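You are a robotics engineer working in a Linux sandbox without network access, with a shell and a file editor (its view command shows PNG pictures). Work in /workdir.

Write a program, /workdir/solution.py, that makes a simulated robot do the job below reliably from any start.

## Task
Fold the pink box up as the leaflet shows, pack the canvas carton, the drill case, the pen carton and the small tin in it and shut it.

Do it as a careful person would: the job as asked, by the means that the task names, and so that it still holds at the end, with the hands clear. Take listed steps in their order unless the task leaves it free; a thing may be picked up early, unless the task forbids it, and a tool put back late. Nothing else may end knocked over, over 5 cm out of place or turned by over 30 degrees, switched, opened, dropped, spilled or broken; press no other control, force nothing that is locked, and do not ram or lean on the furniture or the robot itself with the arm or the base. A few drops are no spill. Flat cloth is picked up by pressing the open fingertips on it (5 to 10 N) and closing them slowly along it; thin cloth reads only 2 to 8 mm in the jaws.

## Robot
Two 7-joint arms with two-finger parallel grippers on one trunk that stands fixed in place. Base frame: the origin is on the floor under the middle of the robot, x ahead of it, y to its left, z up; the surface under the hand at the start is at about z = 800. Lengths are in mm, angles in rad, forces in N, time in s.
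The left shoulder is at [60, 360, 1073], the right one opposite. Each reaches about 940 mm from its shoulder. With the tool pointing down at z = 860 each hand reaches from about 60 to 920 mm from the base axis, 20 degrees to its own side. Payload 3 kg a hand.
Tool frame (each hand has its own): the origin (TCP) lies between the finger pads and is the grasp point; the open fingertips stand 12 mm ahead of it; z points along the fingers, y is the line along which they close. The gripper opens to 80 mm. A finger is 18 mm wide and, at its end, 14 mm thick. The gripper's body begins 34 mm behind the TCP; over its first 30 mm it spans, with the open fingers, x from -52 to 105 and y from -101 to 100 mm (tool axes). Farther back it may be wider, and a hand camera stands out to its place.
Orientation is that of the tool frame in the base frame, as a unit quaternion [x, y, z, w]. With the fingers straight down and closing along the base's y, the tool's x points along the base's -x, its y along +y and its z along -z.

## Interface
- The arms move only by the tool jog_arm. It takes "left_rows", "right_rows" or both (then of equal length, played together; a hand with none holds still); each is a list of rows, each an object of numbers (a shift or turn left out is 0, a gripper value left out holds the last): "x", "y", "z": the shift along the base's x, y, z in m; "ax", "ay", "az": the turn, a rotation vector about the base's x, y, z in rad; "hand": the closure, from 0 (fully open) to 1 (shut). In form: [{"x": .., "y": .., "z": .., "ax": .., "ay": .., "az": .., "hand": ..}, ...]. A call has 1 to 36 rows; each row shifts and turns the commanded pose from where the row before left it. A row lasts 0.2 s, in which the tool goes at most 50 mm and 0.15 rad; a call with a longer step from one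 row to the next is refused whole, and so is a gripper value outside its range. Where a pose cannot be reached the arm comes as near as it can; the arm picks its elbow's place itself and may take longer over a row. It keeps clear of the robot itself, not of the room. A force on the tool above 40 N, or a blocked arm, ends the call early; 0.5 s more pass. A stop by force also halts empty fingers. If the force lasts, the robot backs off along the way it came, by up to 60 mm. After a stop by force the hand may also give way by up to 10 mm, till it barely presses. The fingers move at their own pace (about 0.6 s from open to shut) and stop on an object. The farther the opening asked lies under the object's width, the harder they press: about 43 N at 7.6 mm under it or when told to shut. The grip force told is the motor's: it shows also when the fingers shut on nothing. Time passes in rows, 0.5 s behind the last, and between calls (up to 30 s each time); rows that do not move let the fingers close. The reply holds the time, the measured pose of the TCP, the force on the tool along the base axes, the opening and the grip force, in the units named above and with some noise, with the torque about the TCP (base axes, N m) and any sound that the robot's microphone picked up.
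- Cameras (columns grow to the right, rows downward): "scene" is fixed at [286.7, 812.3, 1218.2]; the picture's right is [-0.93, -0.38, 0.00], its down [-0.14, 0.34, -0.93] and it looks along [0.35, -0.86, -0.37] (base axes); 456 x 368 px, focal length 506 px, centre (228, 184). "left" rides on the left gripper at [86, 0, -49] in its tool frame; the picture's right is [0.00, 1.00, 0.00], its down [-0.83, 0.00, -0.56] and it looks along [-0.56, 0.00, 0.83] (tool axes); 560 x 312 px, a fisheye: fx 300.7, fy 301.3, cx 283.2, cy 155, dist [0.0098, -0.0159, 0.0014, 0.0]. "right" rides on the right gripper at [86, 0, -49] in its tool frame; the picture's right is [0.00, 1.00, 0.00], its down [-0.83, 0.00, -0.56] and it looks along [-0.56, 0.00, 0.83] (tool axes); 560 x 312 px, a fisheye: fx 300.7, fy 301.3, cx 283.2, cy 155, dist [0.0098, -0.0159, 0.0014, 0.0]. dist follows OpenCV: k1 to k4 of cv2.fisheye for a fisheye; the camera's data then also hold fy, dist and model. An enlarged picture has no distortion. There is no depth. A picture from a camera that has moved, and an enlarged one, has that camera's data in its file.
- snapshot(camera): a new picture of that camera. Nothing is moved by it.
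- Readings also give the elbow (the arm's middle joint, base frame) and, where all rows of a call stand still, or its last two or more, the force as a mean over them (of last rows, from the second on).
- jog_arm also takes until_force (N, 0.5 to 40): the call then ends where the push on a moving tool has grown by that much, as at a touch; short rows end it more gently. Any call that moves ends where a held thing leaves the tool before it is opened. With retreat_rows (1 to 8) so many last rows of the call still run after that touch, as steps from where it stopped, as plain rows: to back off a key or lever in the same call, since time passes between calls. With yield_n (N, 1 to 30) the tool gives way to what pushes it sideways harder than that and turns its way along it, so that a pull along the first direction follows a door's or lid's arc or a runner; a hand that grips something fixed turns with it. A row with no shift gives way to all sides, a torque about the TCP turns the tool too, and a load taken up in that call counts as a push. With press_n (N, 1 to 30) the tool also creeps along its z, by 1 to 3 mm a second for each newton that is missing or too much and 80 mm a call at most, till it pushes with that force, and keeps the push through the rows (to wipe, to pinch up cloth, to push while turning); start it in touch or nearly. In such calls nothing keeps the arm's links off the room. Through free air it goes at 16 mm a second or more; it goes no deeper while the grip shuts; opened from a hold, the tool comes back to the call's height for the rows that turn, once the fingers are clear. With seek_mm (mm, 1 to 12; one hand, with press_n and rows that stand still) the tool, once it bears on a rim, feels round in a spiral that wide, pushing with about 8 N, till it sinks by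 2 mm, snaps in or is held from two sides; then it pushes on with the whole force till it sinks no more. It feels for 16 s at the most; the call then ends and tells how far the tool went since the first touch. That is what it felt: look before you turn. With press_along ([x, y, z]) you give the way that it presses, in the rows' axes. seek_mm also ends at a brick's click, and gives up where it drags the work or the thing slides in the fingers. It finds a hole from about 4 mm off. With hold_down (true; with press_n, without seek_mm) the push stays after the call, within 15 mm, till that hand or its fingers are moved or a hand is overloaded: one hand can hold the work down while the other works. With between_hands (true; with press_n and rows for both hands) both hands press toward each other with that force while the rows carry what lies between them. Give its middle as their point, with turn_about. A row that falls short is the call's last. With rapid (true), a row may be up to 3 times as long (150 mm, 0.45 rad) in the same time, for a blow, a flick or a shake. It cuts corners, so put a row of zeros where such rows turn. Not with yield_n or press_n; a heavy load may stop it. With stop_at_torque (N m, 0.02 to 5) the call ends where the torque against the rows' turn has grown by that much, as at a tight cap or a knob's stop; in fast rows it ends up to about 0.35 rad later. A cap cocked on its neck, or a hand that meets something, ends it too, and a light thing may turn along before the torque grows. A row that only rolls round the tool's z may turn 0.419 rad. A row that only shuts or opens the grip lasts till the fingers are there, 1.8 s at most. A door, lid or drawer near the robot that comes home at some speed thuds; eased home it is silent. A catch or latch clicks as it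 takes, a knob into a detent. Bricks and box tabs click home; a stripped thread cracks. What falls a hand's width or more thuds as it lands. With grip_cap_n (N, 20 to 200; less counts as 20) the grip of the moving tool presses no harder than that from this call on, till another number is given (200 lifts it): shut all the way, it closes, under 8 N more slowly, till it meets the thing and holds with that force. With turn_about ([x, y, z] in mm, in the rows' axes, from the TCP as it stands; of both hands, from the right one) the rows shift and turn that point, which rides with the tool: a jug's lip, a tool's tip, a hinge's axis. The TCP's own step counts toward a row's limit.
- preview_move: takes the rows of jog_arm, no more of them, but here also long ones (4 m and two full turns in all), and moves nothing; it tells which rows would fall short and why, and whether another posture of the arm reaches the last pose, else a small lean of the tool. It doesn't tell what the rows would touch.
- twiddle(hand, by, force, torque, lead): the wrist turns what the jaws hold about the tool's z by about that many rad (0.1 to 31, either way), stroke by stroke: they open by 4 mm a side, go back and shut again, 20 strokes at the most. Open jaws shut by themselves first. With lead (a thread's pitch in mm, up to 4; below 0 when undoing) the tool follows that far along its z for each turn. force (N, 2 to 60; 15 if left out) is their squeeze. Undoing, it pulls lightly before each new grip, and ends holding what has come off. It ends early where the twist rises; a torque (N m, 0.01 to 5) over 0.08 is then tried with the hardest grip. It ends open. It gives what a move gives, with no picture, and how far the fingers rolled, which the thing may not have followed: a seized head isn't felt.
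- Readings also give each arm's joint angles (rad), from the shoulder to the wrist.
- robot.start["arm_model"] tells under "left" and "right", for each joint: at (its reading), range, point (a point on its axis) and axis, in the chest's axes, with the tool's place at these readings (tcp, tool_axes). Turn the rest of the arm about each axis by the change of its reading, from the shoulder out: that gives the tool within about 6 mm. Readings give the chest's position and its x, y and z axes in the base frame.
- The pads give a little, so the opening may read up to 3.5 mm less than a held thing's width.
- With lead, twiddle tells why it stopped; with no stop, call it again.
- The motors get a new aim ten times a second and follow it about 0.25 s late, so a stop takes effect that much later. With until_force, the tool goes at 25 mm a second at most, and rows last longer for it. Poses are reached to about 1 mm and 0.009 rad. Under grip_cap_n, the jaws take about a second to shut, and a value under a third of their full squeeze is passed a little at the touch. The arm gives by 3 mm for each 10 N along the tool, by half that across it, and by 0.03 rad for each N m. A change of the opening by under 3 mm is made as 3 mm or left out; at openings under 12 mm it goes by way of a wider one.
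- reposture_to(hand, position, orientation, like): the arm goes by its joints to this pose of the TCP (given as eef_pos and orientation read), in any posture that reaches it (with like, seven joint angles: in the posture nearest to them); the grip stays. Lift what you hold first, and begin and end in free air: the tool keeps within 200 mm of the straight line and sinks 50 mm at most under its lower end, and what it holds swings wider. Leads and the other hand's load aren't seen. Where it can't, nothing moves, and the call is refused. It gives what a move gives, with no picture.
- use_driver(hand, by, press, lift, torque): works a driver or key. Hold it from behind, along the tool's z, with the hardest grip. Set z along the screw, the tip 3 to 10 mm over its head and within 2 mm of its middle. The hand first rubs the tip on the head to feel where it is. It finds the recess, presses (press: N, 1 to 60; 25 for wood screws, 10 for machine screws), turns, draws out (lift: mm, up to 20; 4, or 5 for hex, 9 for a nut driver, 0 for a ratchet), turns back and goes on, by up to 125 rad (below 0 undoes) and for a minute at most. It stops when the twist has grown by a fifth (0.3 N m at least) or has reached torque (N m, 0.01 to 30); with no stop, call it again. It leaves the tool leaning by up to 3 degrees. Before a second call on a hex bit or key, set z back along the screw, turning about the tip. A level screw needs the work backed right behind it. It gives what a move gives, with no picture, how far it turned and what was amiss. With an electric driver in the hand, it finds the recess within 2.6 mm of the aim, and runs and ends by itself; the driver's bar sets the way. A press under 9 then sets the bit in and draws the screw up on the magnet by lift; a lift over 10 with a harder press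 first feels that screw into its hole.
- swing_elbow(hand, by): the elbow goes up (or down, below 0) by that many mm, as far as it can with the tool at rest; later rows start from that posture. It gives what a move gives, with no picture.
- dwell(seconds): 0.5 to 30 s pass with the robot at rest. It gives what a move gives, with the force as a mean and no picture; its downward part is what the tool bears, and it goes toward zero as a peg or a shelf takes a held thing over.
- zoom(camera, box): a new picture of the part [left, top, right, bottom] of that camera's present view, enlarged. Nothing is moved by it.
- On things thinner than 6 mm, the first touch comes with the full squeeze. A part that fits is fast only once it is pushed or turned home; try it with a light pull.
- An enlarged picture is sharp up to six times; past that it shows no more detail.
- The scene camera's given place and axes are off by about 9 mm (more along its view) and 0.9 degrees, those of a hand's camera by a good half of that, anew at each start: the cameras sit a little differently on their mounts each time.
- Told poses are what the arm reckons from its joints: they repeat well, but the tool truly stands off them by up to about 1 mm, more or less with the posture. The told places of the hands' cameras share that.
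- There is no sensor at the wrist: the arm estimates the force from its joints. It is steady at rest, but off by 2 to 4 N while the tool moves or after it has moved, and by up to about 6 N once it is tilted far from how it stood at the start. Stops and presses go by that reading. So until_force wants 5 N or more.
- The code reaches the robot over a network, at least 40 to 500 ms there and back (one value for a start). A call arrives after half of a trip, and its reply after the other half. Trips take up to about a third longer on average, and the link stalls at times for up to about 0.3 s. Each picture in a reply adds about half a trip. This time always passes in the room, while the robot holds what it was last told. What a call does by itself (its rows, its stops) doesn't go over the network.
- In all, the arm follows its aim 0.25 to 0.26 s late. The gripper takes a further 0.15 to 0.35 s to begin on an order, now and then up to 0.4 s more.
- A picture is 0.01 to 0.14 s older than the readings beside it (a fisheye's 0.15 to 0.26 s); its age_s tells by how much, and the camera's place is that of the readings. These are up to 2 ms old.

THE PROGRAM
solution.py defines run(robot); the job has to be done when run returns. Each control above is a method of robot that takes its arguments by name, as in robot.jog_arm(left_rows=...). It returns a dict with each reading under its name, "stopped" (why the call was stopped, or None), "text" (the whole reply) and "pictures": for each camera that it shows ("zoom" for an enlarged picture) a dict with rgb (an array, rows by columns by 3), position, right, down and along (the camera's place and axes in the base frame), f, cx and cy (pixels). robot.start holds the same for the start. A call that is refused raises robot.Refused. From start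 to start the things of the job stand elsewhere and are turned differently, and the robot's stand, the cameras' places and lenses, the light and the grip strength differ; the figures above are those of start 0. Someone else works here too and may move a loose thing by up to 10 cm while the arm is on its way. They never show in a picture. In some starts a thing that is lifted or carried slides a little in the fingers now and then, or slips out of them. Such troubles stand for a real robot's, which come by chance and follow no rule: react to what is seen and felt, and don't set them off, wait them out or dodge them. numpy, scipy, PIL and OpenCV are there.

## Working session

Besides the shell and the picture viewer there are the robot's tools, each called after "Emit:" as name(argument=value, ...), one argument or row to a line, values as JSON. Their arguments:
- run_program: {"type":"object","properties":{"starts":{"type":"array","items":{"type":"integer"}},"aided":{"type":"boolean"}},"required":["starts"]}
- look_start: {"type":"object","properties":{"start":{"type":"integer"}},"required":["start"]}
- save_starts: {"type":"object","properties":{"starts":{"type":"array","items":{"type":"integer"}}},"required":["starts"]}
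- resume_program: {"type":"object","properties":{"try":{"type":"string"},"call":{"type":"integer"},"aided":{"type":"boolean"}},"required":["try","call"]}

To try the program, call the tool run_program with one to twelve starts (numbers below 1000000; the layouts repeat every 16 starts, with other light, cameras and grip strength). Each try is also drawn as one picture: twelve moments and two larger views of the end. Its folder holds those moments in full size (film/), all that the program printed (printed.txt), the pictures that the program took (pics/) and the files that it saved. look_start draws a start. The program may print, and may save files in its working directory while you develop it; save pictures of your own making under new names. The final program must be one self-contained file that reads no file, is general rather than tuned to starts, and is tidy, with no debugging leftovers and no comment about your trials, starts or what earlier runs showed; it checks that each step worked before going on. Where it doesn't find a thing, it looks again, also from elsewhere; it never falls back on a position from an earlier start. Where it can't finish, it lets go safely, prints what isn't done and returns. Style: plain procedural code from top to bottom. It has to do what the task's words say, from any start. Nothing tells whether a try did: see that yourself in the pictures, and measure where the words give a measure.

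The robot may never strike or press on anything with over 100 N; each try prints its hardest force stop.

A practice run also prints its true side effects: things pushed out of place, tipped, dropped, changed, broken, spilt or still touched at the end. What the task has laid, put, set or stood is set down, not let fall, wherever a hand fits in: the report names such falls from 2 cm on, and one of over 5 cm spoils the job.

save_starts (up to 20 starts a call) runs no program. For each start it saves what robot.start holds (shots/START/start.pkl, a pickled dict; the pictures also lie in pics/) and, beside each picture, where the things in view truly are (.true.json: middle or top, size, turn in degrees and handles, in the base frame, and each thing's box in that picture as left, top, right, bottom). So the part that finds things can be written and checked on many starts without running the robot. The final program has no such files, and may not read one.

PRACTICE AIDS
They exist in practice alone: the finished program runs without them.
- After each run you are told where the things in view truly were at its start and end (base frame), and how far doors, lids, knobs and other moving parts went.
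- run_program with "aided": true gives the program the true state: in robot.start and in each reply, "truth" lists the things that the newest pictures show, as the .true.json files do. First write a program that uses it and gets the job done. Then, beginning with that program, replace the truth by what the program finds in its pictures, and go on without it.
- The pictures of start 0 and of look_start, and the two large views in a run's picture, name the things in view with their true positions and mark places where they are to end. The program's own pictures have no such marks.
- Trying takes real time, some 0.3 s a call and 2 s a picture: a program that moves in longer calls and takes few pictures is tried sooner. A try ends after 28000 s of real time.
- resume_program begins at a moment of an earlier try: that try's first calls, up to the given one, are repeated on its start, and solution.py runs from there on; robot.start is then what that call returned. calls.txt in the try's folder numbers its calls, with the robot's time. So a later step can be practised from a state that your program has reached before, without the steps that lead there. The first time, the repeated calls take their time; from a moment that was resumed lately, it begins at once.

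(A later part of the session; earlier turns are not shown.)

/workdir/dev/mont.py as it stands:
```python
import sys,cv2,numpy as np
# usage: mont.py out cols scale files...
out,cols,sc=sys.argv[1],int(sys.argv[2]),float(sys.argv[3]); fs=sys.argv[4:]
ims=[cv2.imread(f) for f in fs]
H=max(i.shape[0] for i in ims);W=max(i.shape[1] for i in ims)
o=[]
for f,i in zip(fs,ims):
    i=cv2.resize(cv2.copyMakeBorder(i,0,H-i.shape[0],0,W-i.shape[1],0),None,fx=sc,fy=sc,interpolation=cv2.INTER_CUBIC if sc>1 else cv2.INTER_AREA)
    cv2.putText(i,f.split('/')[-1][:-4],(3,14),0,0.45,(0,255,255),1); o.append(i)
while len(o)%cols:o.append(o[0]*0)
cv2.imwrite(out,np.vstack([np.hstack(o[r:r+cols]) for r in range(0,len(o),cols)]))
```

```bash
cd /workdir; ls; cat dev/lib0.py dev/lib.py dev/lay.py
```

```text
dev
pics
runs
shots
solution.py
start0
v
import numpy as np, pickle
from scipy.spatial.transform import Rotation as Rot
DOWN=np.diag([-1.,1,-1])
def Rz(a): return Rot.from_rotvec([0,0,np.radians(a)]).as_matrix()
def Ry(a): return Rot.from_rotvec([0,np.radians(a),0]).as_matrix()
def Rx(a): return Rot.from_rotvec([np.radians(a),0,0]).as_matrix()
def pose(r,h): return np.array(r[h+'_eef_pos'],float), Rot.from_quat(r[h+'_orientation']).as_matrix()
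def rows(p0,R0,p1,R1,step=30,turn=0.12,hand=None):
    rv=Rot.from_matrix(R1@R0.T).as_rotvec(); d=np.array(p1)-p0
    n=int(max(1,np.ceil(np.linalg.norm(d)/step),np.ceil(np.linalg.norm(rv)/turn)))
    out=[]
    for i in range(n):
        r=dict(zip(['x','y','z','ax','ay','az'],map(float,list(d/n/1000)+list(rv/n))))
        if hand is not None: r['hand']=hand
        out.append(r)
    return out
def proj(pic,P):
    d=np.atleast_2d(P)-pic['position']
    x,y,z=d@pic['right'],d@pic['down'],d@pic['along']
    if pic.get('model')=='fisheye':
        r=np.hypot(x,y);t=np.arctan2(r,z);k=pic['dist']
        td=t*(1+k[0]*t**2+k[1]*t**4+k[2]*t**6+k[3]*t**8); s=td/np.maximum(r,1e-9)
        return np.c_[pic['cx']+pic['f']*x*s,pic['cy']+pic['fy']*y*s]
    return np.c_[pic['cx']+pic['f']*x/z,pic['cy']+pic['f']*y/z]
import numpy as np, pickle, time, cv2
from lib0 import *
np.set_printoptions(precision=1,suppress=True,linewidth=200)
class G: pass
g=G()
def init(robot):
    g.robot=robot; g.r=robot.start; g.T={}; g.n=0; g.sc=None
    g.cmd={h:pose(g.r,h) for h in ('left','right')}
    if 'pictures' in g.r and 'scene' in g.r['pictures']: g.sc=g.r['pictures']['scene']
    else: g.sc=snap('scene')
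    upd(g.r)
def upd(r):
    for t in r.get('truth',[]) or []: g.T[t['name'].replace('pink box ','')]=t
def snap(c):
    r=g.robot.snapshot(camera=c); upd(r); return r['pictures'][c]
def zoomat(P,w,cam='scene'):
    u,v=proj(g.sc,P)[0]
    u=min(max(u,w),456-w); v=min(max(v,w*.8),368-w*.8)
    r=g.robot.zoom(camera='scene',box=[int(u-w),int(v-w*0.8),int(u+w),int(v+w*0.8)]); upd(r); return r
def angles(r=None):
    ts=(r['truth'] if r else g.T.values())
    return ' '.join('%s=%.0f'%(''.join(w[0] for w in t['name'].replace('pink box ','').replace('back wall','B W').replace('lid flap','F L A P').split()),t['now']) for t in ts if 'now' in t)
def box():
    t=g.T['pink box']; g.c=np.array([t['centre'][0],t['centre'][1],800.]); g.B=Rz(t['yaw']-180); return g.c,g.B
def W(x,y,z): return g.c+g.B@np.array([x,y,z],float)
def L(p): return g.B.T@(np.array(p)-g.c)
def call(step=30,turn=0.12,note='',**k):
    """left=/right= lists of (p,R[,hand]) absolute waypoints"""
    ways={h:k.pop(h) for h in ('left','right') if h in k}
    R={}
    for h,w in ways.items():
        p0,R0=g.cmd[h]; R[h]=[]
        for q in w:
            R[h]+=rows(p0,R0,q[0],q[1],step,turn,q[2] if len(q)>2 else None); p0,R0=np.array(q[0],float),q[1]
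        g.cmd[h]=(p0,R0)
    n=max(len(v) for v in R.values())
    for h in R: R[h]+=[{}]*(n-len(R[h]))
    for i in range(0,n,36):
        g.r=g.robot.jog_arm(**{h+'_rows':v[i:i+36] for h,v in R.items()},**k); upd(g.r)
        if g.r['stopped']: break
    s=note
    for h in ways:
        p,Rm=pose(g.r,h); e=p-g.cmd[h][0]; ea=np.degrees(Rot.from_matrix(Rm@g.cmd[h][1].T).magnitude())
        s+=f" {h[0]} {L(p) if hasattr(g,'c') else p} err {e} {ea:.1f} F {np.array(g.r[h+'_wrist_force'])} w {g.r[h+'_gripper_width']}"
    if g.r['stopped'] or 'short' in g.r['text']:
        for h in g.cmd: g.cmd[h]=pose(g.r,h)
    extra=[l for l in g.r['text'].split('\n') if not l.startswith(('time_s','left_','right_','chest','left joints','right joints'))]
    log(s,*[e[:110] for e in extra])
    return g.r
def rel(h,d,**k):
    p,R=g.cmd[h]; return call(**{h:[(p+np.array(d,float),R)]},**k)
def grip(h,v):
    g.r=g.robot.jog_arm(**{h+'_rows':[{'hand':v}]})
def log(*a):
    with open('log.txt','a') as f: print(*a,file=f)
import json,glob,numpy as np,pickle
def things(s):
    T={}
    for f in glob.glob(f'/workdir/shots/{s}/pics/*.true.json'):
        for t in json.load(open(f))['things']: T[t['name']]=t
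    return T
if __name__=='__main__':
  for s in range(16):
    T=things(s); o=f'{s:2d}'
    for n in ('pink box','leaflet','canvas carton','drill case','pen carton','small tin'):
        t=T.get(n); o+= f" | {t['centre'][0]:.0f},{t['centre'][1]:.0f},{(t['yaw']%360-180) if n=='pink box' else t['yaw']:.0f}" if t else ' | -'
    print(o)
  print(things(0)['leaflet'])
  for n,t in things(13).items():
    if 'handles' in t: print(n,t['handles'],t['shut_open'])
```

```bash
cd /workdir; cat dev/pinch.py
```

```text
from lib import *
FL={'left side':((91.5,0),(1,0),53.25),'right side':((-91.5,0),(-1,0),53.25),'left lid wing':((86.7,-237),(1,0),44),'right lid wing':((-86.7,-237),(-1,0),44),'lid flap':((0,-303),(0,-1),44)}
def look(name,w=55):
    H,n,Lf=FL[name]
    r=zoomat(W(H[0]+n[0]*20,H[1]+n[1]*20,20),w)
    if not any(t['name'].endswith(name) for t in r['truth']): r=zoomat(W(H[0]+n[0]*20,H[1]+n[1]*20,20),20)
    return g.T[name]['now'] if any(t['name'].endswith(name) for t in r['truth']) else None
def frame(name):
    H,n,Lf=FL[name]; return W(H[0],H[1],0),g.B@np.array([n[0],n[1],0.]),Lf
def PA(H,n,a,phi,w,dz):
    """outer corner of finger A at a inside the hinge, dz over the card, hand rolled by phi"""
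    Z=np.array([0,0,1.]);t=np.radians(phi)
    m=n*np.cos(t)+Z*np.sin(t); z=n*np.sin(t)-Z*np.cos(t)
    y=-m if (n[0]-n[1])>0 else m
    R=np.c_[np.cross(y,z),y,z]
    return (H-n*a+Z*(3+dz)+m*(w/2+12.9)-z*12.3,R,float(np.clip(1-w/80,0,1)))
U=np.array([0,0,1.])
def state():
    c0,B0=g.c.copy(),g.B.copy(); zoomat(W(0,0,0),30); box()
    return (g.c-c0)[:2], round(np.degrees(np.arctan2((g.B@B0.T)[1,0],(g.B@B0.T)[0,0])),1)
def yaw(): return np.degrees(np.arctan2(g.B[1,0],g.B[0,0]))
def hv(w): return float(np.clip(1-w/80,0,1))
def twist(P,Q,d,dyaw,press=10,step=15,flip=0):
    P=np.array(P,float);Q=np.array(Q,float); m=(P+Q)/2; w=min(80,np.linalg.norm(Q-P)-13)
    a=(np.degrees(np.arctan2(*(Q-P)[::-1]))-90+yaw()+dyaw/2+90)%180-90-dyaw/2+flip
    R=Rz(a)@DOWN; p=W(m[0],m[1],15.3)
    call(right=[(p+40*U,R,hv(w)),(p+3*U,R)],note='#',step=45,turn=.15); call(right=[(p-press*U,R)],step=6,note='#')
    q=p-press*U+np.array([d[0],d[1],0.])
    call(right=[(q,Rz(dyaw)@R)],step=step,turn=.08)
    call(right=[(q+(press+30)*U,Rz(dyaw)@R)],step=15,note='#')
    s=state(); log('@',P,Q,d,dyaw,press,step,'->',*s,'junction err',(W(m[0],m[1],0)-q)[:2])
def place(c,yw,Pb=(-85,-113.5),tol=(5,2),press=10,via=None):
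    """drag the flat blank to centre c / yaw yw by the junction"""
    for it in range(9):
        dy=(yw-yaw()+180)%360-180; d=np.array(c)-g.c[:2]
        if np.linalg.norm(d)<tol[0] and abs(dy)<tol[1]: return
        tgt=np.array([c[0],c[1],0])+Rz(yw)@np.array([Pb[0],Pb[1],0.])
        if via is not None and abs(dy)>35: tgt[:2]=via
        d=(tgt-W(Pb[0],Pb[1],0))[:2]*1.15; d*=min(1,80/np.linalg.norm(d))
        twist((Pb[0],Pb[1]+46.5),(Pb[0],Pb[1]-46.5),d,np.clip(dy*1.2,-25,25),press)
def HP(H,n,th,r,off=0,sgn=1):
    t=np.radians(th); u=n*np.cos(t)+U*np.sin(t); v=-n*np.sin(t)+U*np.cos(t)
    return H+r*u+off*v, np.c_[np.cross(sgn*v,-u),sgn*v,-u]
def clampfold(h,Hb,nb,Lf,thh=30,d=15,top=128,name=None):
    H=W(Hb[0],Hb[1],1.5); n=g.B@np.array([nb[0],nb[1],0.])
    sgn=1 if HP(H,n,90,0)[1][:,0]@np.array([-1,0.3,0])>0 else -1
    _,R=HP(H,n,thh,0,0,sgn); u=-R[:,2]; v=sgn*R[:,1]; t=np.radians(thh)
    w0=d*np.tan(t)+3/np.cos(t)
    p=H+Lf*n-1.5*U+v*w0/2-u*(d-12.3)
    call(**{h:[(p+40*n+90*U,R,hv(50)),(p+35*n+10*U,R),(p,R)]},step=35,turn=.15)
    grip(h,hv(w0+2))
    r=Lf-d+12.3
    call(**{h:[(HP(H,n,thh,r,0,sgn)[0],R)]},step=10); grip(h,1); log('@ clamp',look(name),g.r[h+'_gripper_width'],g.T['pink box']['centre'])
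    call(**{h:[HP(H,n,a,r,0,sgn) for a in np.linspace(thh,top,14)[1:]]},turn=.15); log('@ top',look(name),g.T['pink box']['centre'],g.T['pink box']['tilt'])
    call(**{h:[HP(H,n,a,r,0,sgn) for a in np.linspace(top,75,8)[1:]]},turn=.15)
    grip(h,hv(30)); p,R=g.cmd[h]
    call(**{h:[(p-R[:,2]*40,R),(p+90*U,HP(H,n,90,r,0,sgn)[1])]}); log('@ rest',look(name),*state())
SIDE={'left':1,'right':-1}
def RB(): return g.B@Rz(-90)   # hand frame that is natural in pose F
def tiltR(s,deg):  # lean the hand outward on side s
    return g.B@Ry(s*deg)@Rz(-90)@DOWN
def wallpose(h,Y,th,rho=46):
    s=SIDE[h]; t=np.radians(th); return W(s*(91.5+rho*np.cos(t)),Y,1.5+rho*np.sin(t)),tiltR(s,90-th)
def hold(h,Y,th=66,rho=46):
    p,R=wallpose(h,Y,th,rho)
    call(**{h:[(p-R[:,2]*40+50*U,R,hv(50)),(p-R[:,2]*40,R),(p,R)]},step=35,turn=.15,note='#'); grip(h,1); log('hold',h,g.r[h+'_gripper_width'])
def raise_(h,Y,th0=66,th=88,rho=46):
    call(**{h:[wallpose(h,Y,a,rho) for a in np.linspace(th0,th,4)[1:]]})
def unhold(h):
    grip(h,hv(40)); p,R=g.cmd[h]; call(**{h:[(p-R[:,2]*40,R),(p-R[:,2]*40+50*U,R)]},note='#')
def ear(h,e,z=42,Xh=106,top=178):
    s=SIDE[h]; R=tiltR(s,10)
    def P(a,off=14,r=42):
        t=np.radians(a); return W(s*(Xh-r*np.sin(t)+off*np.cos(t)),e*(83.3+r*np.cos(t)+off*np.sin(t)),z)
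    call(**{h:[(P(0,32)+80*U,R,1),(P(0,32),R)]},step=35,turn=.15,note='#')
    call(**{h:[(P(a),R) for a in np.linspace(0,top,13)]})
    nm=f"{h} {'front' if e>0 else 'back'} ear"; zoomat(W(s*80,e*83,30),40); log('@ top',nm,g.T[nm]['now'],angles())
    call(**{h:[(P(a),R) for a in np.linspace(top,60,5)]+[(P(60)+80*U,R)]},note='#')
    zoomat(W(s*80,e*83,30),40); log('@ rest',nm,g.T[nm]['now'],angles(),*state())

def FP(Y,Z,tilt,w,corner,X=35):
    """far finger's corner (0 inner, 1 outer) at box (X,Y,Z); tips point toward the back by tilt"""
    R=g.B@Rx(-tilt)@Rz(180)@DOWN
    return W(X,Y,Z)-R[:,1]*(w/2+12.9*corner)-R[:,2]*12.3,R,hv(w)
def fang():
    zoomat(W(0,90,30),60); return ' '.join(f"{k}={g.T[k]['now']:.0f}" for k in ('front wall','wall top','inner wall','left side','right side','left front ear','right front ear') if k in g.T)
def inner(th,r):
    b=np.radians((th-90)/2); t=np.radians(th)
    return 86.5-6.6*np.sin(b)+r*np.cos(t)+1.5*np.sin(t),54.7+6.6*np.cos(b)+r*np.sin(t)-1.5*np.cos(t)
def AB(A,d,w,pitch,nrm=None):
    """left hand: tip centre of finger A at box point A, finger B in direction d; nrm: touch a plane with this normal"""
    y=np.array(d,float); y/=np.linalg.norm(y); z=Rx(-pitch)@np.array([0,0,-1.]); z-=y*(z@y); z/=np.linalg.norm(z)
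    R=np.c_[np.cross(y,z),y,z]; A=np.array(A,float)
    if nrm is not None: A=A+nrm*(8.6*abs(R[:,0]@nrm)+6.45*abs(y@nrm))
    return W(*(A+y*(w/2+6.45)-z*12.3)),g.B@R,hv(w)
def chain(f,b,r):
    """point on the outer face, r from the top hinge; front wall at f, fold b"""
    e=lambda a:np.array([0,np.cos(np.radians(a)),np.sin(np.radians(a))])
    b1=min(b*0.85,90) if b<110 else 90
    P=np.array([0,86.5,1.5])+53.2*e(f)+6.6*e(f+b1)+(r-6.6)*e(f+b); n=e(f+b-90)
    return P+1.5*n,n
def over(f,b,r,XA,XB,zB,pitch,dY=-20):
    P,n=chain(f,b,r); P[0]=XA
    d=np.array([XB-XA,dY,min(0,zB-(P+8*n)[2])]); w=min(80,np.linalg.norm(d)-6.45)
    return AB(P,d,w,pitch,n)

def snd(): return [l for l in g.r['text'].split('\n') if 'sound' in l or 'click' in l]
def slide(h,c,yw,n=12):
    """move the held tray to centre c, yaw yw"""
    p,R=pose(g.r,h); pb=L(p); Rb=g.B.T@R; y0=yaw(); c0=g.c.copy(); c1=np.array([c[0],c[1],800.])
    way=[]
    for t in np.linspace(0,1,n+1):
        B=Rz(y0+(yw-y0)*t); way.append((c0+(c1-c0)*t+B@pb,B@Rb))
    call(**{h:way},step=25,turn=.1); g.c=c1; g.B=Rz(yw); log('@ slid',*state(),g.T['pink box']['centre'],yaw())
def grab(h,s,Y=0,flip=0,z=42):
    R=g.B@Rz(90+flip)@DOWN; p=W(s*91.5,Y,z)
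    call(**{h:[(p+70*U,R,hv(36)),(p,R)]},step=35,turn=.15,note='#'); grip(h,1)
def overfold(h,Hb,nb,name,a0=-56,press=8):
    H=W(Hb[0],Hb[1],0); n=g.B@np.array([nb[0],nb[1],0.])
    def P(x,z,phi=None,w=None,dz=0):
        if phi is None: phi=np.degrees(np.arctan2(z-3,x-a0)); w=np.hypot(z-3,x-a0)-12.9
        t=np.radians(phi); m=n*np.cos(t)+U*np.sin(t); zz=n*np.sin(t)-U*np.cos(t)
        y=m if np.cross(n,-U)@np.array([-1,-.5,0])>0 else -m
        return H+n*x+U*(z+dz)-m*w/2-zz*12.3,np.c_[np.cross(y,zz),y,zz],hv(w)
    call(**{h:[P(35,18,dz=70),P(35,18,dz=3)]},step=35,turn=.15,note='#'); call(**{h:[P(35,18,dz=-press)]},step=5); log('@ set',look(name))
    call(**{h:[P(x,z,dz=-press) for x,z in ((28,18),(20,21),(12,23.5),(4,25),(-3,25),(-9,24),(-15,21.6))]},step=2.5,turn=.04); log('@ 130',look(name),*state())
    w=np.hypot(18.6,a0+15)-12.9
    call(**{h:[P(-19,18,14,w,-press)[:2],P(-22,13,5,w,-press)[:2],P(-24.5,6,0,w,-press-4)[:2]]},step=4,turn=.06); log('@ flat',look(name),*state())
    call(**{h:[P(-23,14,0,w)[:2],P(-14,30,0,w)[:2],P(0,42,0,w)[:2],P(8,60,0,w)[:2]]},step=8,note='#'); rel(h,(0,0,50),note='#'); log('@ rest',look(name),*state())
SLOT={'drill case':((5,25.5),0,52,90),'canvas carton':((-48.5,-10),21.5,45,90),'pen carton':((58,-10),21.5,26,90),'small tin':((9.5,-59),0,45,0)}
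def pack(h,name,c,yw):
    (X,Y),off,wd,ty=SLOT[name]; sh=np.array([60,360 if h=='left' else -360])
    az=np.degrees(np.arctan2(c[1]-sh[1],c[0]-sh[0])); a=(yw-az+90)%180-90+az if ty else az
    if h=='left': ty=-ty
    R1=g.B@Rz(ty)@DOWN; p1=W(X,Y-off,25.3); R0=Rz(a)@DOWN
    p0=np.array([c[0],c[1],822.3])+R0@R1.T@(g.B@np.array([0,-off,0.]))
    p,R=g.cmd[h]
    call(**{h:[(np.r_[p[:2],max(p[2],920)],R),(p0+100*U,R0,hv(wd+22)),(p0,R0)]},step=35,turn=.15,note='#'); f0=g.robot.dwell(seconds=.5)[h+'_wrist_force']
    g.r=g.robot.jog_arm(**{h+'_rows':[{'hand':1}]},grip_cap_n=20)
    call(**{h:[(p0+90*U,R0)]},step=20); f1=g.robot.dwell(seconds=.5)[h+'_wrist_force']; log('@ weight',name,np.array(f1)-f0,g.r[h+'_gripper_force'])
    call(**{h:[(p1+87*U,R1),(p1+25*U,R1)]},step=30,turn=.15,note='#'); call(**{h:[(p1-1*U,R1)]},step=6,until_force=8)
    grip(h,hv(wd+6)); rel(h,(0,0,90),note='#'); snap(h)
    if name in g.T: log('@ placed',name,L(g.T[name]['centre']),g.T[name]['yaw'],g.T[name]['tilt'])
def e_(a): return np.array([0,-np.cos(np.radians(a)),np.sin(np.radians(a))])
def lidpt(b,a,r): return np.array([0,-86.5,1.5])+53.3*e_(b)+r*e_(a)
def lang():
    zoomat(W(0,-60,90),70); r=zoomat(W(0,-86,40),25); t=g.T['pink box']
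    return ' '.join(f"{k}={g.T[k]['now']:.0f}" for k in ('back wall','lid','lid flap','left lid wing','right lid wing') if k in g.T)+f" box {L(t['centre'])} tilt {t['tilt']}"
def pusher(b,a,r,p,w=50):
    R=Rx(p)@Rz(90)@DOWN; P=lidpt(b,a,r)+1.5*e_(a-90)
    if r>163: P=P+R[:,2]*18
    return W(*(P+R[:,0]*8.6-R[:,2]*12.3)),g.B@R,hv(w)
def lang(b=60,a=90):
    F={}
    for P,w in ((W(*lidpt(b,a,60)),62),(W(*lidpt(b,a,150)),25),(W(*(lidpt(b,a,0)*.5+[0,-43,0])),12)):
        for t in zoomat(P,w)['truth']: F[t['name'].replace('pink box ','')]=t
        if all(k in F for k in ('back wall','lid','lid flap','pink box')): break
    t=g.T['pink box']
    return ' '.join(f"{k}={F[k]['now']:.0f}" for k in ('back wall','lid','lid flap','left lid wing','right lid wing') if k in F)+f" box {L(t['centre'])} tilt {t['tilt']}"
def pusher(b,a,r,p,w=20,X=-40):
    R=Rx(p)@Rz(90)@DOWN; P=lidpt(b,a,r)+1.5*e_(a-90)+[X,0,0]
    if r>163: P=P+R[:,2]*16+R[:,0]*1.5
    return W(*(P+R[:,0]*8.6-R[:,2]*12.3)),g.B@R,hv(w)
SLOT={'drill case':((30,24),0,52,22),'canvas carton':((-7,-10),24,45,0),'pen carton':((-43,-5),0,26,-22),'small tin':((33,-57),0,45,22)}
def pickup(h,c,yw,wd,off=0,tin=False):
    sh=np.array([60,360 if h=='left' else -360])
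    az=np.degrees(np.arctan2(c[1]-sh[1],c[0]-sh[0])); a=az if tin else (yw-az+90)%180-90+az
    R0=Rz(a)@DOWN; p0=np.array([c[0],c[1],822.3])+R0[:,0]*off
    p,R=g.cmd[h]
    call(**{h:[(np.r_[p[:2],max(p[2],920)],R),(p0+100*U,R0,hv(wd+22)),(p0,R0)]},step=35,turn=.15,note='#')
    g.r=g.robot.jog_arm(**{h+'_rows':[{'hand':1}]},grip_cap_n=20)
    call(**{h:[(p0+90*U,R0)]},step=20)
def putdown(h,p1,R1,wd):
    call(**{h:[(p1+87*U,R1),(p1+25*U,R1)]},step=30,turn=.15,note='#'); call(**{h:[(p1-1*U,R1)]},step=6,until_force=8)
    grip(h,hv(wd+5))
def pack(name,c,yw):
    (X,Y),off,wd,push=SLOT[name]; h='right'
    pickup(h,c,yw,wd,off,name=='small tin')
    R1=g.B@Rz(90)@DOWN; putdown(h,W(X,Y-off,25.3),R1,wd)
    if push:
        s=np.sign(push); face=X-s*wd/2
        call(right=[(W(X,Y,44),R1)],note='#'); call(right=[(W(face-s*21,Y,44),R1,1)],note='#'); grip(h,1)
        call(right=[(W(face-s*21,Y,26),R1),(W(face+push-s*14,Y,26),R1),(W(face+push-s*18,Y,30),R1)],step=8)
    rel(h,(0,0,90),note='#'); snap(h); st=state()
    if name in g.T: log('@ placed',name,L(g.T[name]['centre']),g.T[name]['yaw'],g.T[name]['tilt'],*st)
def flappt(b,a,th,r): return lidpt(b,a,163.2)+r*e_(a+th)+1.5*e_(a+th-90)
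def tipat(P,p,w=40,X=0):
    R=Rx(p)@Rz(90)@DOWN
    return W(*(P+[X,0,0]+R[:,0]*8.6-R[:,2]*12.3)),g.B@R,hv(w)
def cornerat(b,a,p,s=12):
    return tipat(lidpt(b,a,163.2)+1.5*e_(a-90)+(Rx(p)@np.array([0,-1.5,-s])),p)
def cradle(phi,dz=0,w=70):
    R=Rx(phi+9)@DOWN; A=np.array([0,-89.3,55.5+dz])+R[:,2]*10
    return W(*(A+R[:,1]*w/2-R[:,2]*12.3)),g.B@R,hv(w)
def tucker(P,w=40):
    R=Rx(-45)@Rz(-90)@DOWN
    return W(*(P-R[:,2]*12.3+R[:,0]*8.6)),g.B@R,hv(w)
def jj(): log('J',g.r['left_joint angles'],g.r['right_joint angles'],g.r['left_elbow'],g.r['right_elbow'])
def home(h,p):
    g.r=g.robot.reposture_to(hand=h,position=list(map(float,p)),orientation=[0,1,0,0],like=[0,0,0,2.25,0,1,0]); g.cmd[h]=pose(g.r,h)
def wingpose(b,t0=20,s=90,dep=32):
    P=lidpt(b,b,s)+dep*e_(b+90)+[-86.7+2,0,0]
    return W(*P),g.B@Rx(t0-b)@Rz(90)@DOWN
def lidtip(b,a,p,r=150,w=20,X=0): return tipat(lidpt(b,a,r)+1.5*e_(a-90),p,w,X)
def flat(a,r,roll,w):
    R=Rx(180-a)@Rz(roll)@DOWN
    return W(*(lidpt(90,a,r)+1.5*e_(a-90)-R[:,2]*12.3)),g.B@R,hv(w)
def cradle(phi,gap=0,w=70):
    f=np.radians(phi); R=Rx(phi+np.degrees(np.arcsin((1.5+8.8*np.cos(f)-(2+gap)*np.sin(f))/w)))@DOWN
    return W(*(np.array([0,-88.5-gap,46])+R[:,1]*w/2-R[:,2]*12.3)),g.B@R,hv(w)
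def bedge(P,p,w):
    R=Rx(p)@DOWN
    return W(*(np.array(P,float)-R[:,1]*(w/2+12.9)-R[:,2]*12.3)),g.B@R,hv(w)
def btip(b,a,r,p,w): return bedge(lidpt(b,a,r)+1.5*e_(a-90),p,w)
def flapgrip(b,th,r=34.3,ex=0):
    P=lidpt(b,b,163.2+ex)+r*e_(b+th)
    return W(*P),g.B@Rx(90-b-th)@DOWN
def midtip(b,a,r,p,roll,w=0):
    """leading edge of the closed fingers on the lid's outer face"""
    R=Rx(p)@Rz(roll)@DOWN; t=np.radians(roll); lead=8.6*abs(np.sin(t))+(12.9+w/2)*abs(np.cos(t))
    return W(*(lidpt(b,a,r)+1.5*e_(a-90)-Rx(p)@np.array([0,lead,0])-R[:,2]*12.3)),g.B@R,hv(w)
```

```bash
cd /workdir; for n in 020 021 023 024 026 032; do d=$(ls -d runs/${n}_*); echo "=== $d"; cat $d/solution.py; done; echo == lid; cat dev/lid040.py; echo; cat solution.py; cat dev/last.sh
```

```text
=== runs/020_start13
import sys; sys.path.insert(0,'/workdir/dev')
from pinch import *
XE=523
def run(robot):
    init(robot); box()
    call(left=[(np.array([400,450,1100.]),DOWN)],step=45)
    place((XE+5,-270),90,via=(XE+85,-450))
    rel('right',(0,0,60))
    clampfold('right',(-91.5,68),(-1,0),53.25,name='right side',d=13,top=130)
    clampfold('right',(91.5,68),(1,0),53.25,name='left side',d=13,top=130)
=== runs/021_start13
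import sys; sys.path.insert(0,'/workdir/dev')
from pinch import *
XE=523
def run(robot):
    init(robot); zoomat(np.array([530,-270,800.]),60); box()
    call(right=[(W(-130,100,150),DOWN)],step=45)
    hold('left',-10); ear('right',1)
    hold('right',0); unhold('left'); ear('left',1); ear('left',-1)
    hold('left',10); unhold('right'); ear('right',-1)
    hold('right',0,th=85); unhold('left')
    zoomat(W(0,0,0),70)
=== runs/023_start13
import sys; sys.path.insert(0,'/workdir/dev')
from pinch import *
def run(robot):
    init(robot); zoomat(np.array([530,-270,800.]),60); box()
    F=Rz(180)
    wp=lambda th,rho=40:(lambda p,R:(p,R@F))(*wallpose('right',-45,th,rho))
    p,R=g.cmd['right']; call(right=[(p+20*U,Rz(90)@DOWN,hv(50)),(p+20*U,Rz(179)@DOWN)],turn=.15)
    p,R=wp(62); call(right=[(p-R[:,2]*45+50*U,R),(p-R[:,2]*45,R),(p,R)],step=35,turn=.15); grip('right',1)
    raise_('left',10,70); unhold('left')
    call(right=[wp(a) for a in (70,80,90)]); rel('right',(0,0,-7))
    log(fang()); box()
    d0=(58,-20,-52)
    call(left=[AB((70,200,150),d0,80,20),AB((57,222,20),d0,80,25),AB((57,215,-25),d0,80,25),AB((57,196,-25),d0,80,25)],step=35,turn=.15); log(fang())
    arc=lambda a,r=100:(57,86.5+r*np.cos(np.radians(a)),1.5+r*np.sin(np.radians(a)))
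    call(left=[AB(arc(a,r),d0,80,25) for a,r in ((5,101),(20,98),(35,95),(50,92),(65,90))],step=15); log(fang())
    P,n=chain(88,5,36); P[0]=57
    call(left=[AB(P,d0,80,10,n)],step=15); log(fang())
    call(left=[over(90,15,36,34,93,37,10)],step=10); log(fang())
    for f,b,r,pt in ((90,45,40,5),(90,70,44,0),(88,82,40,0),(88,92,38,0),(89,110,38,0),(89,130,38,-5),(89,150,38,-8)):
        call(left=[over(f,b,r,34,93,33,pt)],step=10); log(b,fang())
    P,n=chain(89,155,38); way=[]
    for k,a in enumerate((-20,0,25,50,70,90)):
        P[0]=34+k*3; way.append(AB(P,(np.cos(np.radians(a)),np.sin(np.radians(a)),0),80,0,n))
    call(left=way,turn=.15); log(fang())
    for w in (50,30,16): call(left=[AB((49,min(78.4,88-w,P[1]+(50-w)*.4)-6.45,20),(0,1,0),w,0)]); log(fang())
    call(left=[AB((49,78.4-6.45,20),(0,1,0),9.6,0)]); log(fang()); grip('left',1); log(fang(),g.r['left_gripper_width'],[l for l in g.r['text'].split('\n') if 'sound' in l or 'click' in l])
    grip('left',hv(50)); log(fang()); rel('left',(0,0,100)); unhold('right'); log(fang())
=== runs/024_start13
import sys; sys.path.insert(0,'/workdir/dev')
from pinch import *
def snd(): return [l for l in g.r['text'].split('\n') if 'sound' in l or 'click' in l]
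def run(robot):
    init(robot); zoomat(np.array([530,-270,800.]),60); box(); log(fang())
    D=lambda t:(0,np.cos(np.radians(t)),np.sin(np.radians(t)))
    th=9
    call(left=[AB((49,54-6.45,18),D(th),45,0)]); log(fang())
    call(left=[AB((49,62-6.45,14),D(th),24,0)]); log(fang()); snap('left')
    call(left=[AB((49,78.4-6.45,15),D(th),3.5,0)]); log(fang(),snd()); grip('left',1); log(fang(),g.r['left_gripper_width'],snd()); snap('left')
    for t in (4,0,-5,0):
        call(left=[AB((49,78.4-6.45,15),D(t),9.6-40*np.sin(np.radians(max(t,0))),0)[:2]]); log(t,fang(),snd())
    snap('left')
    grip('left',hv(50)); log(fang()); snap('left')
=== runs/026_start13
import sys; sys.path.insert(0,'/workdir/dev')
from pinch import *
def run(robot):
    init(robot); zoomat(np.array([530,-270,800.]),60); box(); log(fang())
    grip('left',hv(16))
    for z in (11,8,5,2,-1):
        call(left=[AB((49,75.2-6.45,z),(0,1,0),16,0)],step=5); log(z,fang(),snd(),g.T['pink box']['tilt'],g.r['right_wrist_force'])
    grip('left',hv(40)); rel('left',(0,0,70)); log(fang()); snap('left')
    call(left=[(np.array([480,150,1000.]),DOWN)],step=40,turn=.15)
    slide('right',(723,-270),-90); unhold('right'); snap('scene')
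=== runs/032_start13
import sys; sys.path.insert(0,'/workdir/dev')
from pinch import *
def run(robot):
    init(robot); zoomat(np.array([720,-270,800.]),60); box(); xe=523
    park=(np.array([400,450,1050.]),DOWN)
    call(left=[park],step=45)
    clampfold('right',(86.7,-260),(1,0),44,d=13,top=124,name='left lid wing')
    clampfold('right',(-86.7,-260),(-1,0),44,d=13,top=124,name='right lid wing')
    grab('right',-1); slide('right',(xe+102,-270),-25); unhold('right')
    clampfold('right',(0,-303),(0,-1),44,d=13,top=124,name='lid flap')
    grab('right',-1); slide('right',(xe+108,-270),0); unhold('right'); snap('scene')
    overfold('right',(86.7,-237),(1,0),'left lid wing')
    overfold('right',(-86.7,-237),(-1,0),'right lid wing'); snap('scene')
    pack('drill case',(639,-19),-80)
    pack('small tin',(653,150),0)
    pack('pen carton',(564,200),103)
    call(right=[(np.array([500,-450,1000.]),DOWN)],step=45,turn=.15)
    pickup('left',(636,262),89,45); putdown('left',np.array([xe+100,-50,822.3]),DOWN,45); grip('left',0); rel('left',(0,0,100)); call(left=[park],step=45,turn=.15)
    pack('canvas carton',(xe+100,-50),0); snap('scene')
== lid
import sys; sys.path.insert(0,'/workdir/dev')
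from pinch import *
def run(robot):
    init(robot); snap('right'); box(); xe=523
    g.r=robot.jog_arm(right_rows=[{'hand':hv(40)}],grip_cap_n=200)
    home('left',(480,300,1000)); home('right',(560,-420,1000)); jj()
    R=g.B@Rx(-45)@Rz(-90)@DOWN; p=W(0,90.5,53.7)-R[:,2]*12.3
    q,Q=flapgrip(0,64)
    call(right=[(q-Q[:,2]*70,Q,hv(44)),(q,Q)],left=[(p+80*U,R,hv(60)),(p+4*U,R)],step=35,turn=.15); call(left=[(p-6*U,R)],step=5); grip('right',1)
    call(right=[flapgrip(b,64-b*.2,ex=1) for b in range(4,89,4)],step=18); log(lang(88,88)); jj()
    call(right=[flapgrip(b,64-(b-40)*.36) for b in range(82,39,-6)],step=25); log(lang(40,40))
    grip('right',hv(60))
    p,R=g.cmd['right']; call(right=[(p+60*U,R),(W(0,-330,240),g.B@Rz(45)@DOWN)],step=35,turn=.15); log(lang(30,30))
    call(right=[tipat(np.array([0,-360,170]),38,0),tipat(np.array([0,-350,60]),38,0),lidtip(14,14,38,w=0)],step=30,turn=.15); log(lang(30,30))
    call(right=[midtip(b,b,150,p,ro) for b,p,ro in ((30,45,90),(45,45,90),(55,45,90))],step=20,turn=.15); log(lang(55,55))
    call(right=[midtip(b,b,150,p,ro) for b,p,ro in ((60,45,60),(65,45,30),(70,45,0))]+[btip(b,b,150,45,w) for b,w in ((74,16),(78,32),(82,48),(86,64),(90,80))],step=20,turn=.15); log(lang(90,90))
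    call(right=[btip(90,a,r,p,80) for a,r,p in ((105,150,45),(120,140,42),(135,110,36),(145,85,30))],step=20); log(lang(90,145))
    call(right=[cradle(35,8,80),cradle(34,0,80)],step=5,turn=.06); log(lang(90,145))
    rel('left',g.B@(0,70,20))
    call(right=[cradle(28,0,80),cradle(21,0,80)],step=5,turn=.06); log(lang(90,159))
    call(left=[tucker(flappt(90,159,64,24)+[0,25,20]),tucker(flappt(90,159,64,24)+[0,5,3])],step=25)
    call(left=[tucker(flappt(90,159,t,24)) for t in (70,85)],step=4); log(lang(90,158))
    call(left=[tucker(flappt(90,159,t,24)) for t in (95,105,116)],step=4); log(lang(90,158))
    call(left=[tucker(flappt(90,180-f,116,24)) for f in (19,17,15,13.5)],right=[cradle(f,0,80) for f in (19,17,14.5,12)],step=40); log(lang(90,168))
    call(left=[tucker(np.array([0,100,75])),tucker(np.array([0,160,130]))],step=25); log(lang(90,168))
    call(right=[cradle(6,0,80),cradle(0,0,80)],step=5,turn=.04); log(lang(90,180),snd())
    call(right=[cradle(-4,0,80)],step=5,turn=.04); log(lang(90,180),snd())
    rel('right',(0,-3,8),step=4); log(lang(90,180));rel('right',(0,0,15),step=4); log(lang(90,180));
    rel('right',(0,-10,150),step=10); log(lang(90,180)); 
    robot.dwell(seconds=10); log(lang(90,180)); snap('right'); snap('scene'); jj()

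import sys; sys.path.insert(0,'/workdir/dev')
from pinch import *
def view(T,yw,dist=380,tilt=20):
    R=Rz(yw)@Ry(tilt)@DOWN
    return np.array(T)-dist*R@np.array([-.56,0,.83])-R@np.array([86,0,-49.]),R
def run(robot):
    init(robot); box(); out=[]
    def shot(h,name):
        g.r=robot.jog_arm(**{h+'_rows':[{}]}); r=robot.snapshot(camera=h); out.append((name,h,r['pictures'][h],pose(g.r,h)))
    call(left=[(np.array([420,260,1130.]),DOWN)],right=[(np.array([420,-400,1130.]),DOWN)],step=45); shot('left','s'); shot('right','s')
    call(left=[(np.array([400,450,1100.]),DOWN)],right=[(np.array([450,-50,1130.]),DOWN)],step=45); shot('right','s')
    m=W(0,-73,0); y0=yaw()
    for yw,d,t in ((y0,400,20),(70,400,10),(-70,400,10),(y0,300,0)):
        call(right=[view(m,yw,d,t)],step=45,turn=.15); shot('right','c')
    call(right=[(W(0,0,60),DOWN,1)],step=45,turn=.15); call(right=[(W(0,0,5),DOWN)],step=5,until_force=8); out.append(('touch',pose(g.r,'right')))
    call(right=[(W(0,0,150),DOWN,0),(np.array([450,-500,1050.]),DOWN)],step=45)
    call(left=[view(W(0,60,0),-30,380,5)],step=45,turn=.15); shot('left','c')
    call(left=[view([g.c[0]-50,120,800],0,380,15)],step=45,turn=.15); shot('left','i')
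    pickle.dump(out,open('views.pkl','wb'))
#!/bin/bash
# last.sh [cols scale glob]: print log of newest run, montage of its pictures
d=$(ls -d /workdir/runs/* | tail -1); echo $d; cat $d/log.txt 2>/dev/null | cut -c1-${W:-200}; grep -A12 Traceback $d/printed.txt
[ -n "$1" ] && python3 /workdir/dev/mont.py /workdir/v/a.png $1 $2 $d/pics/${3:-*zoom.png}
```

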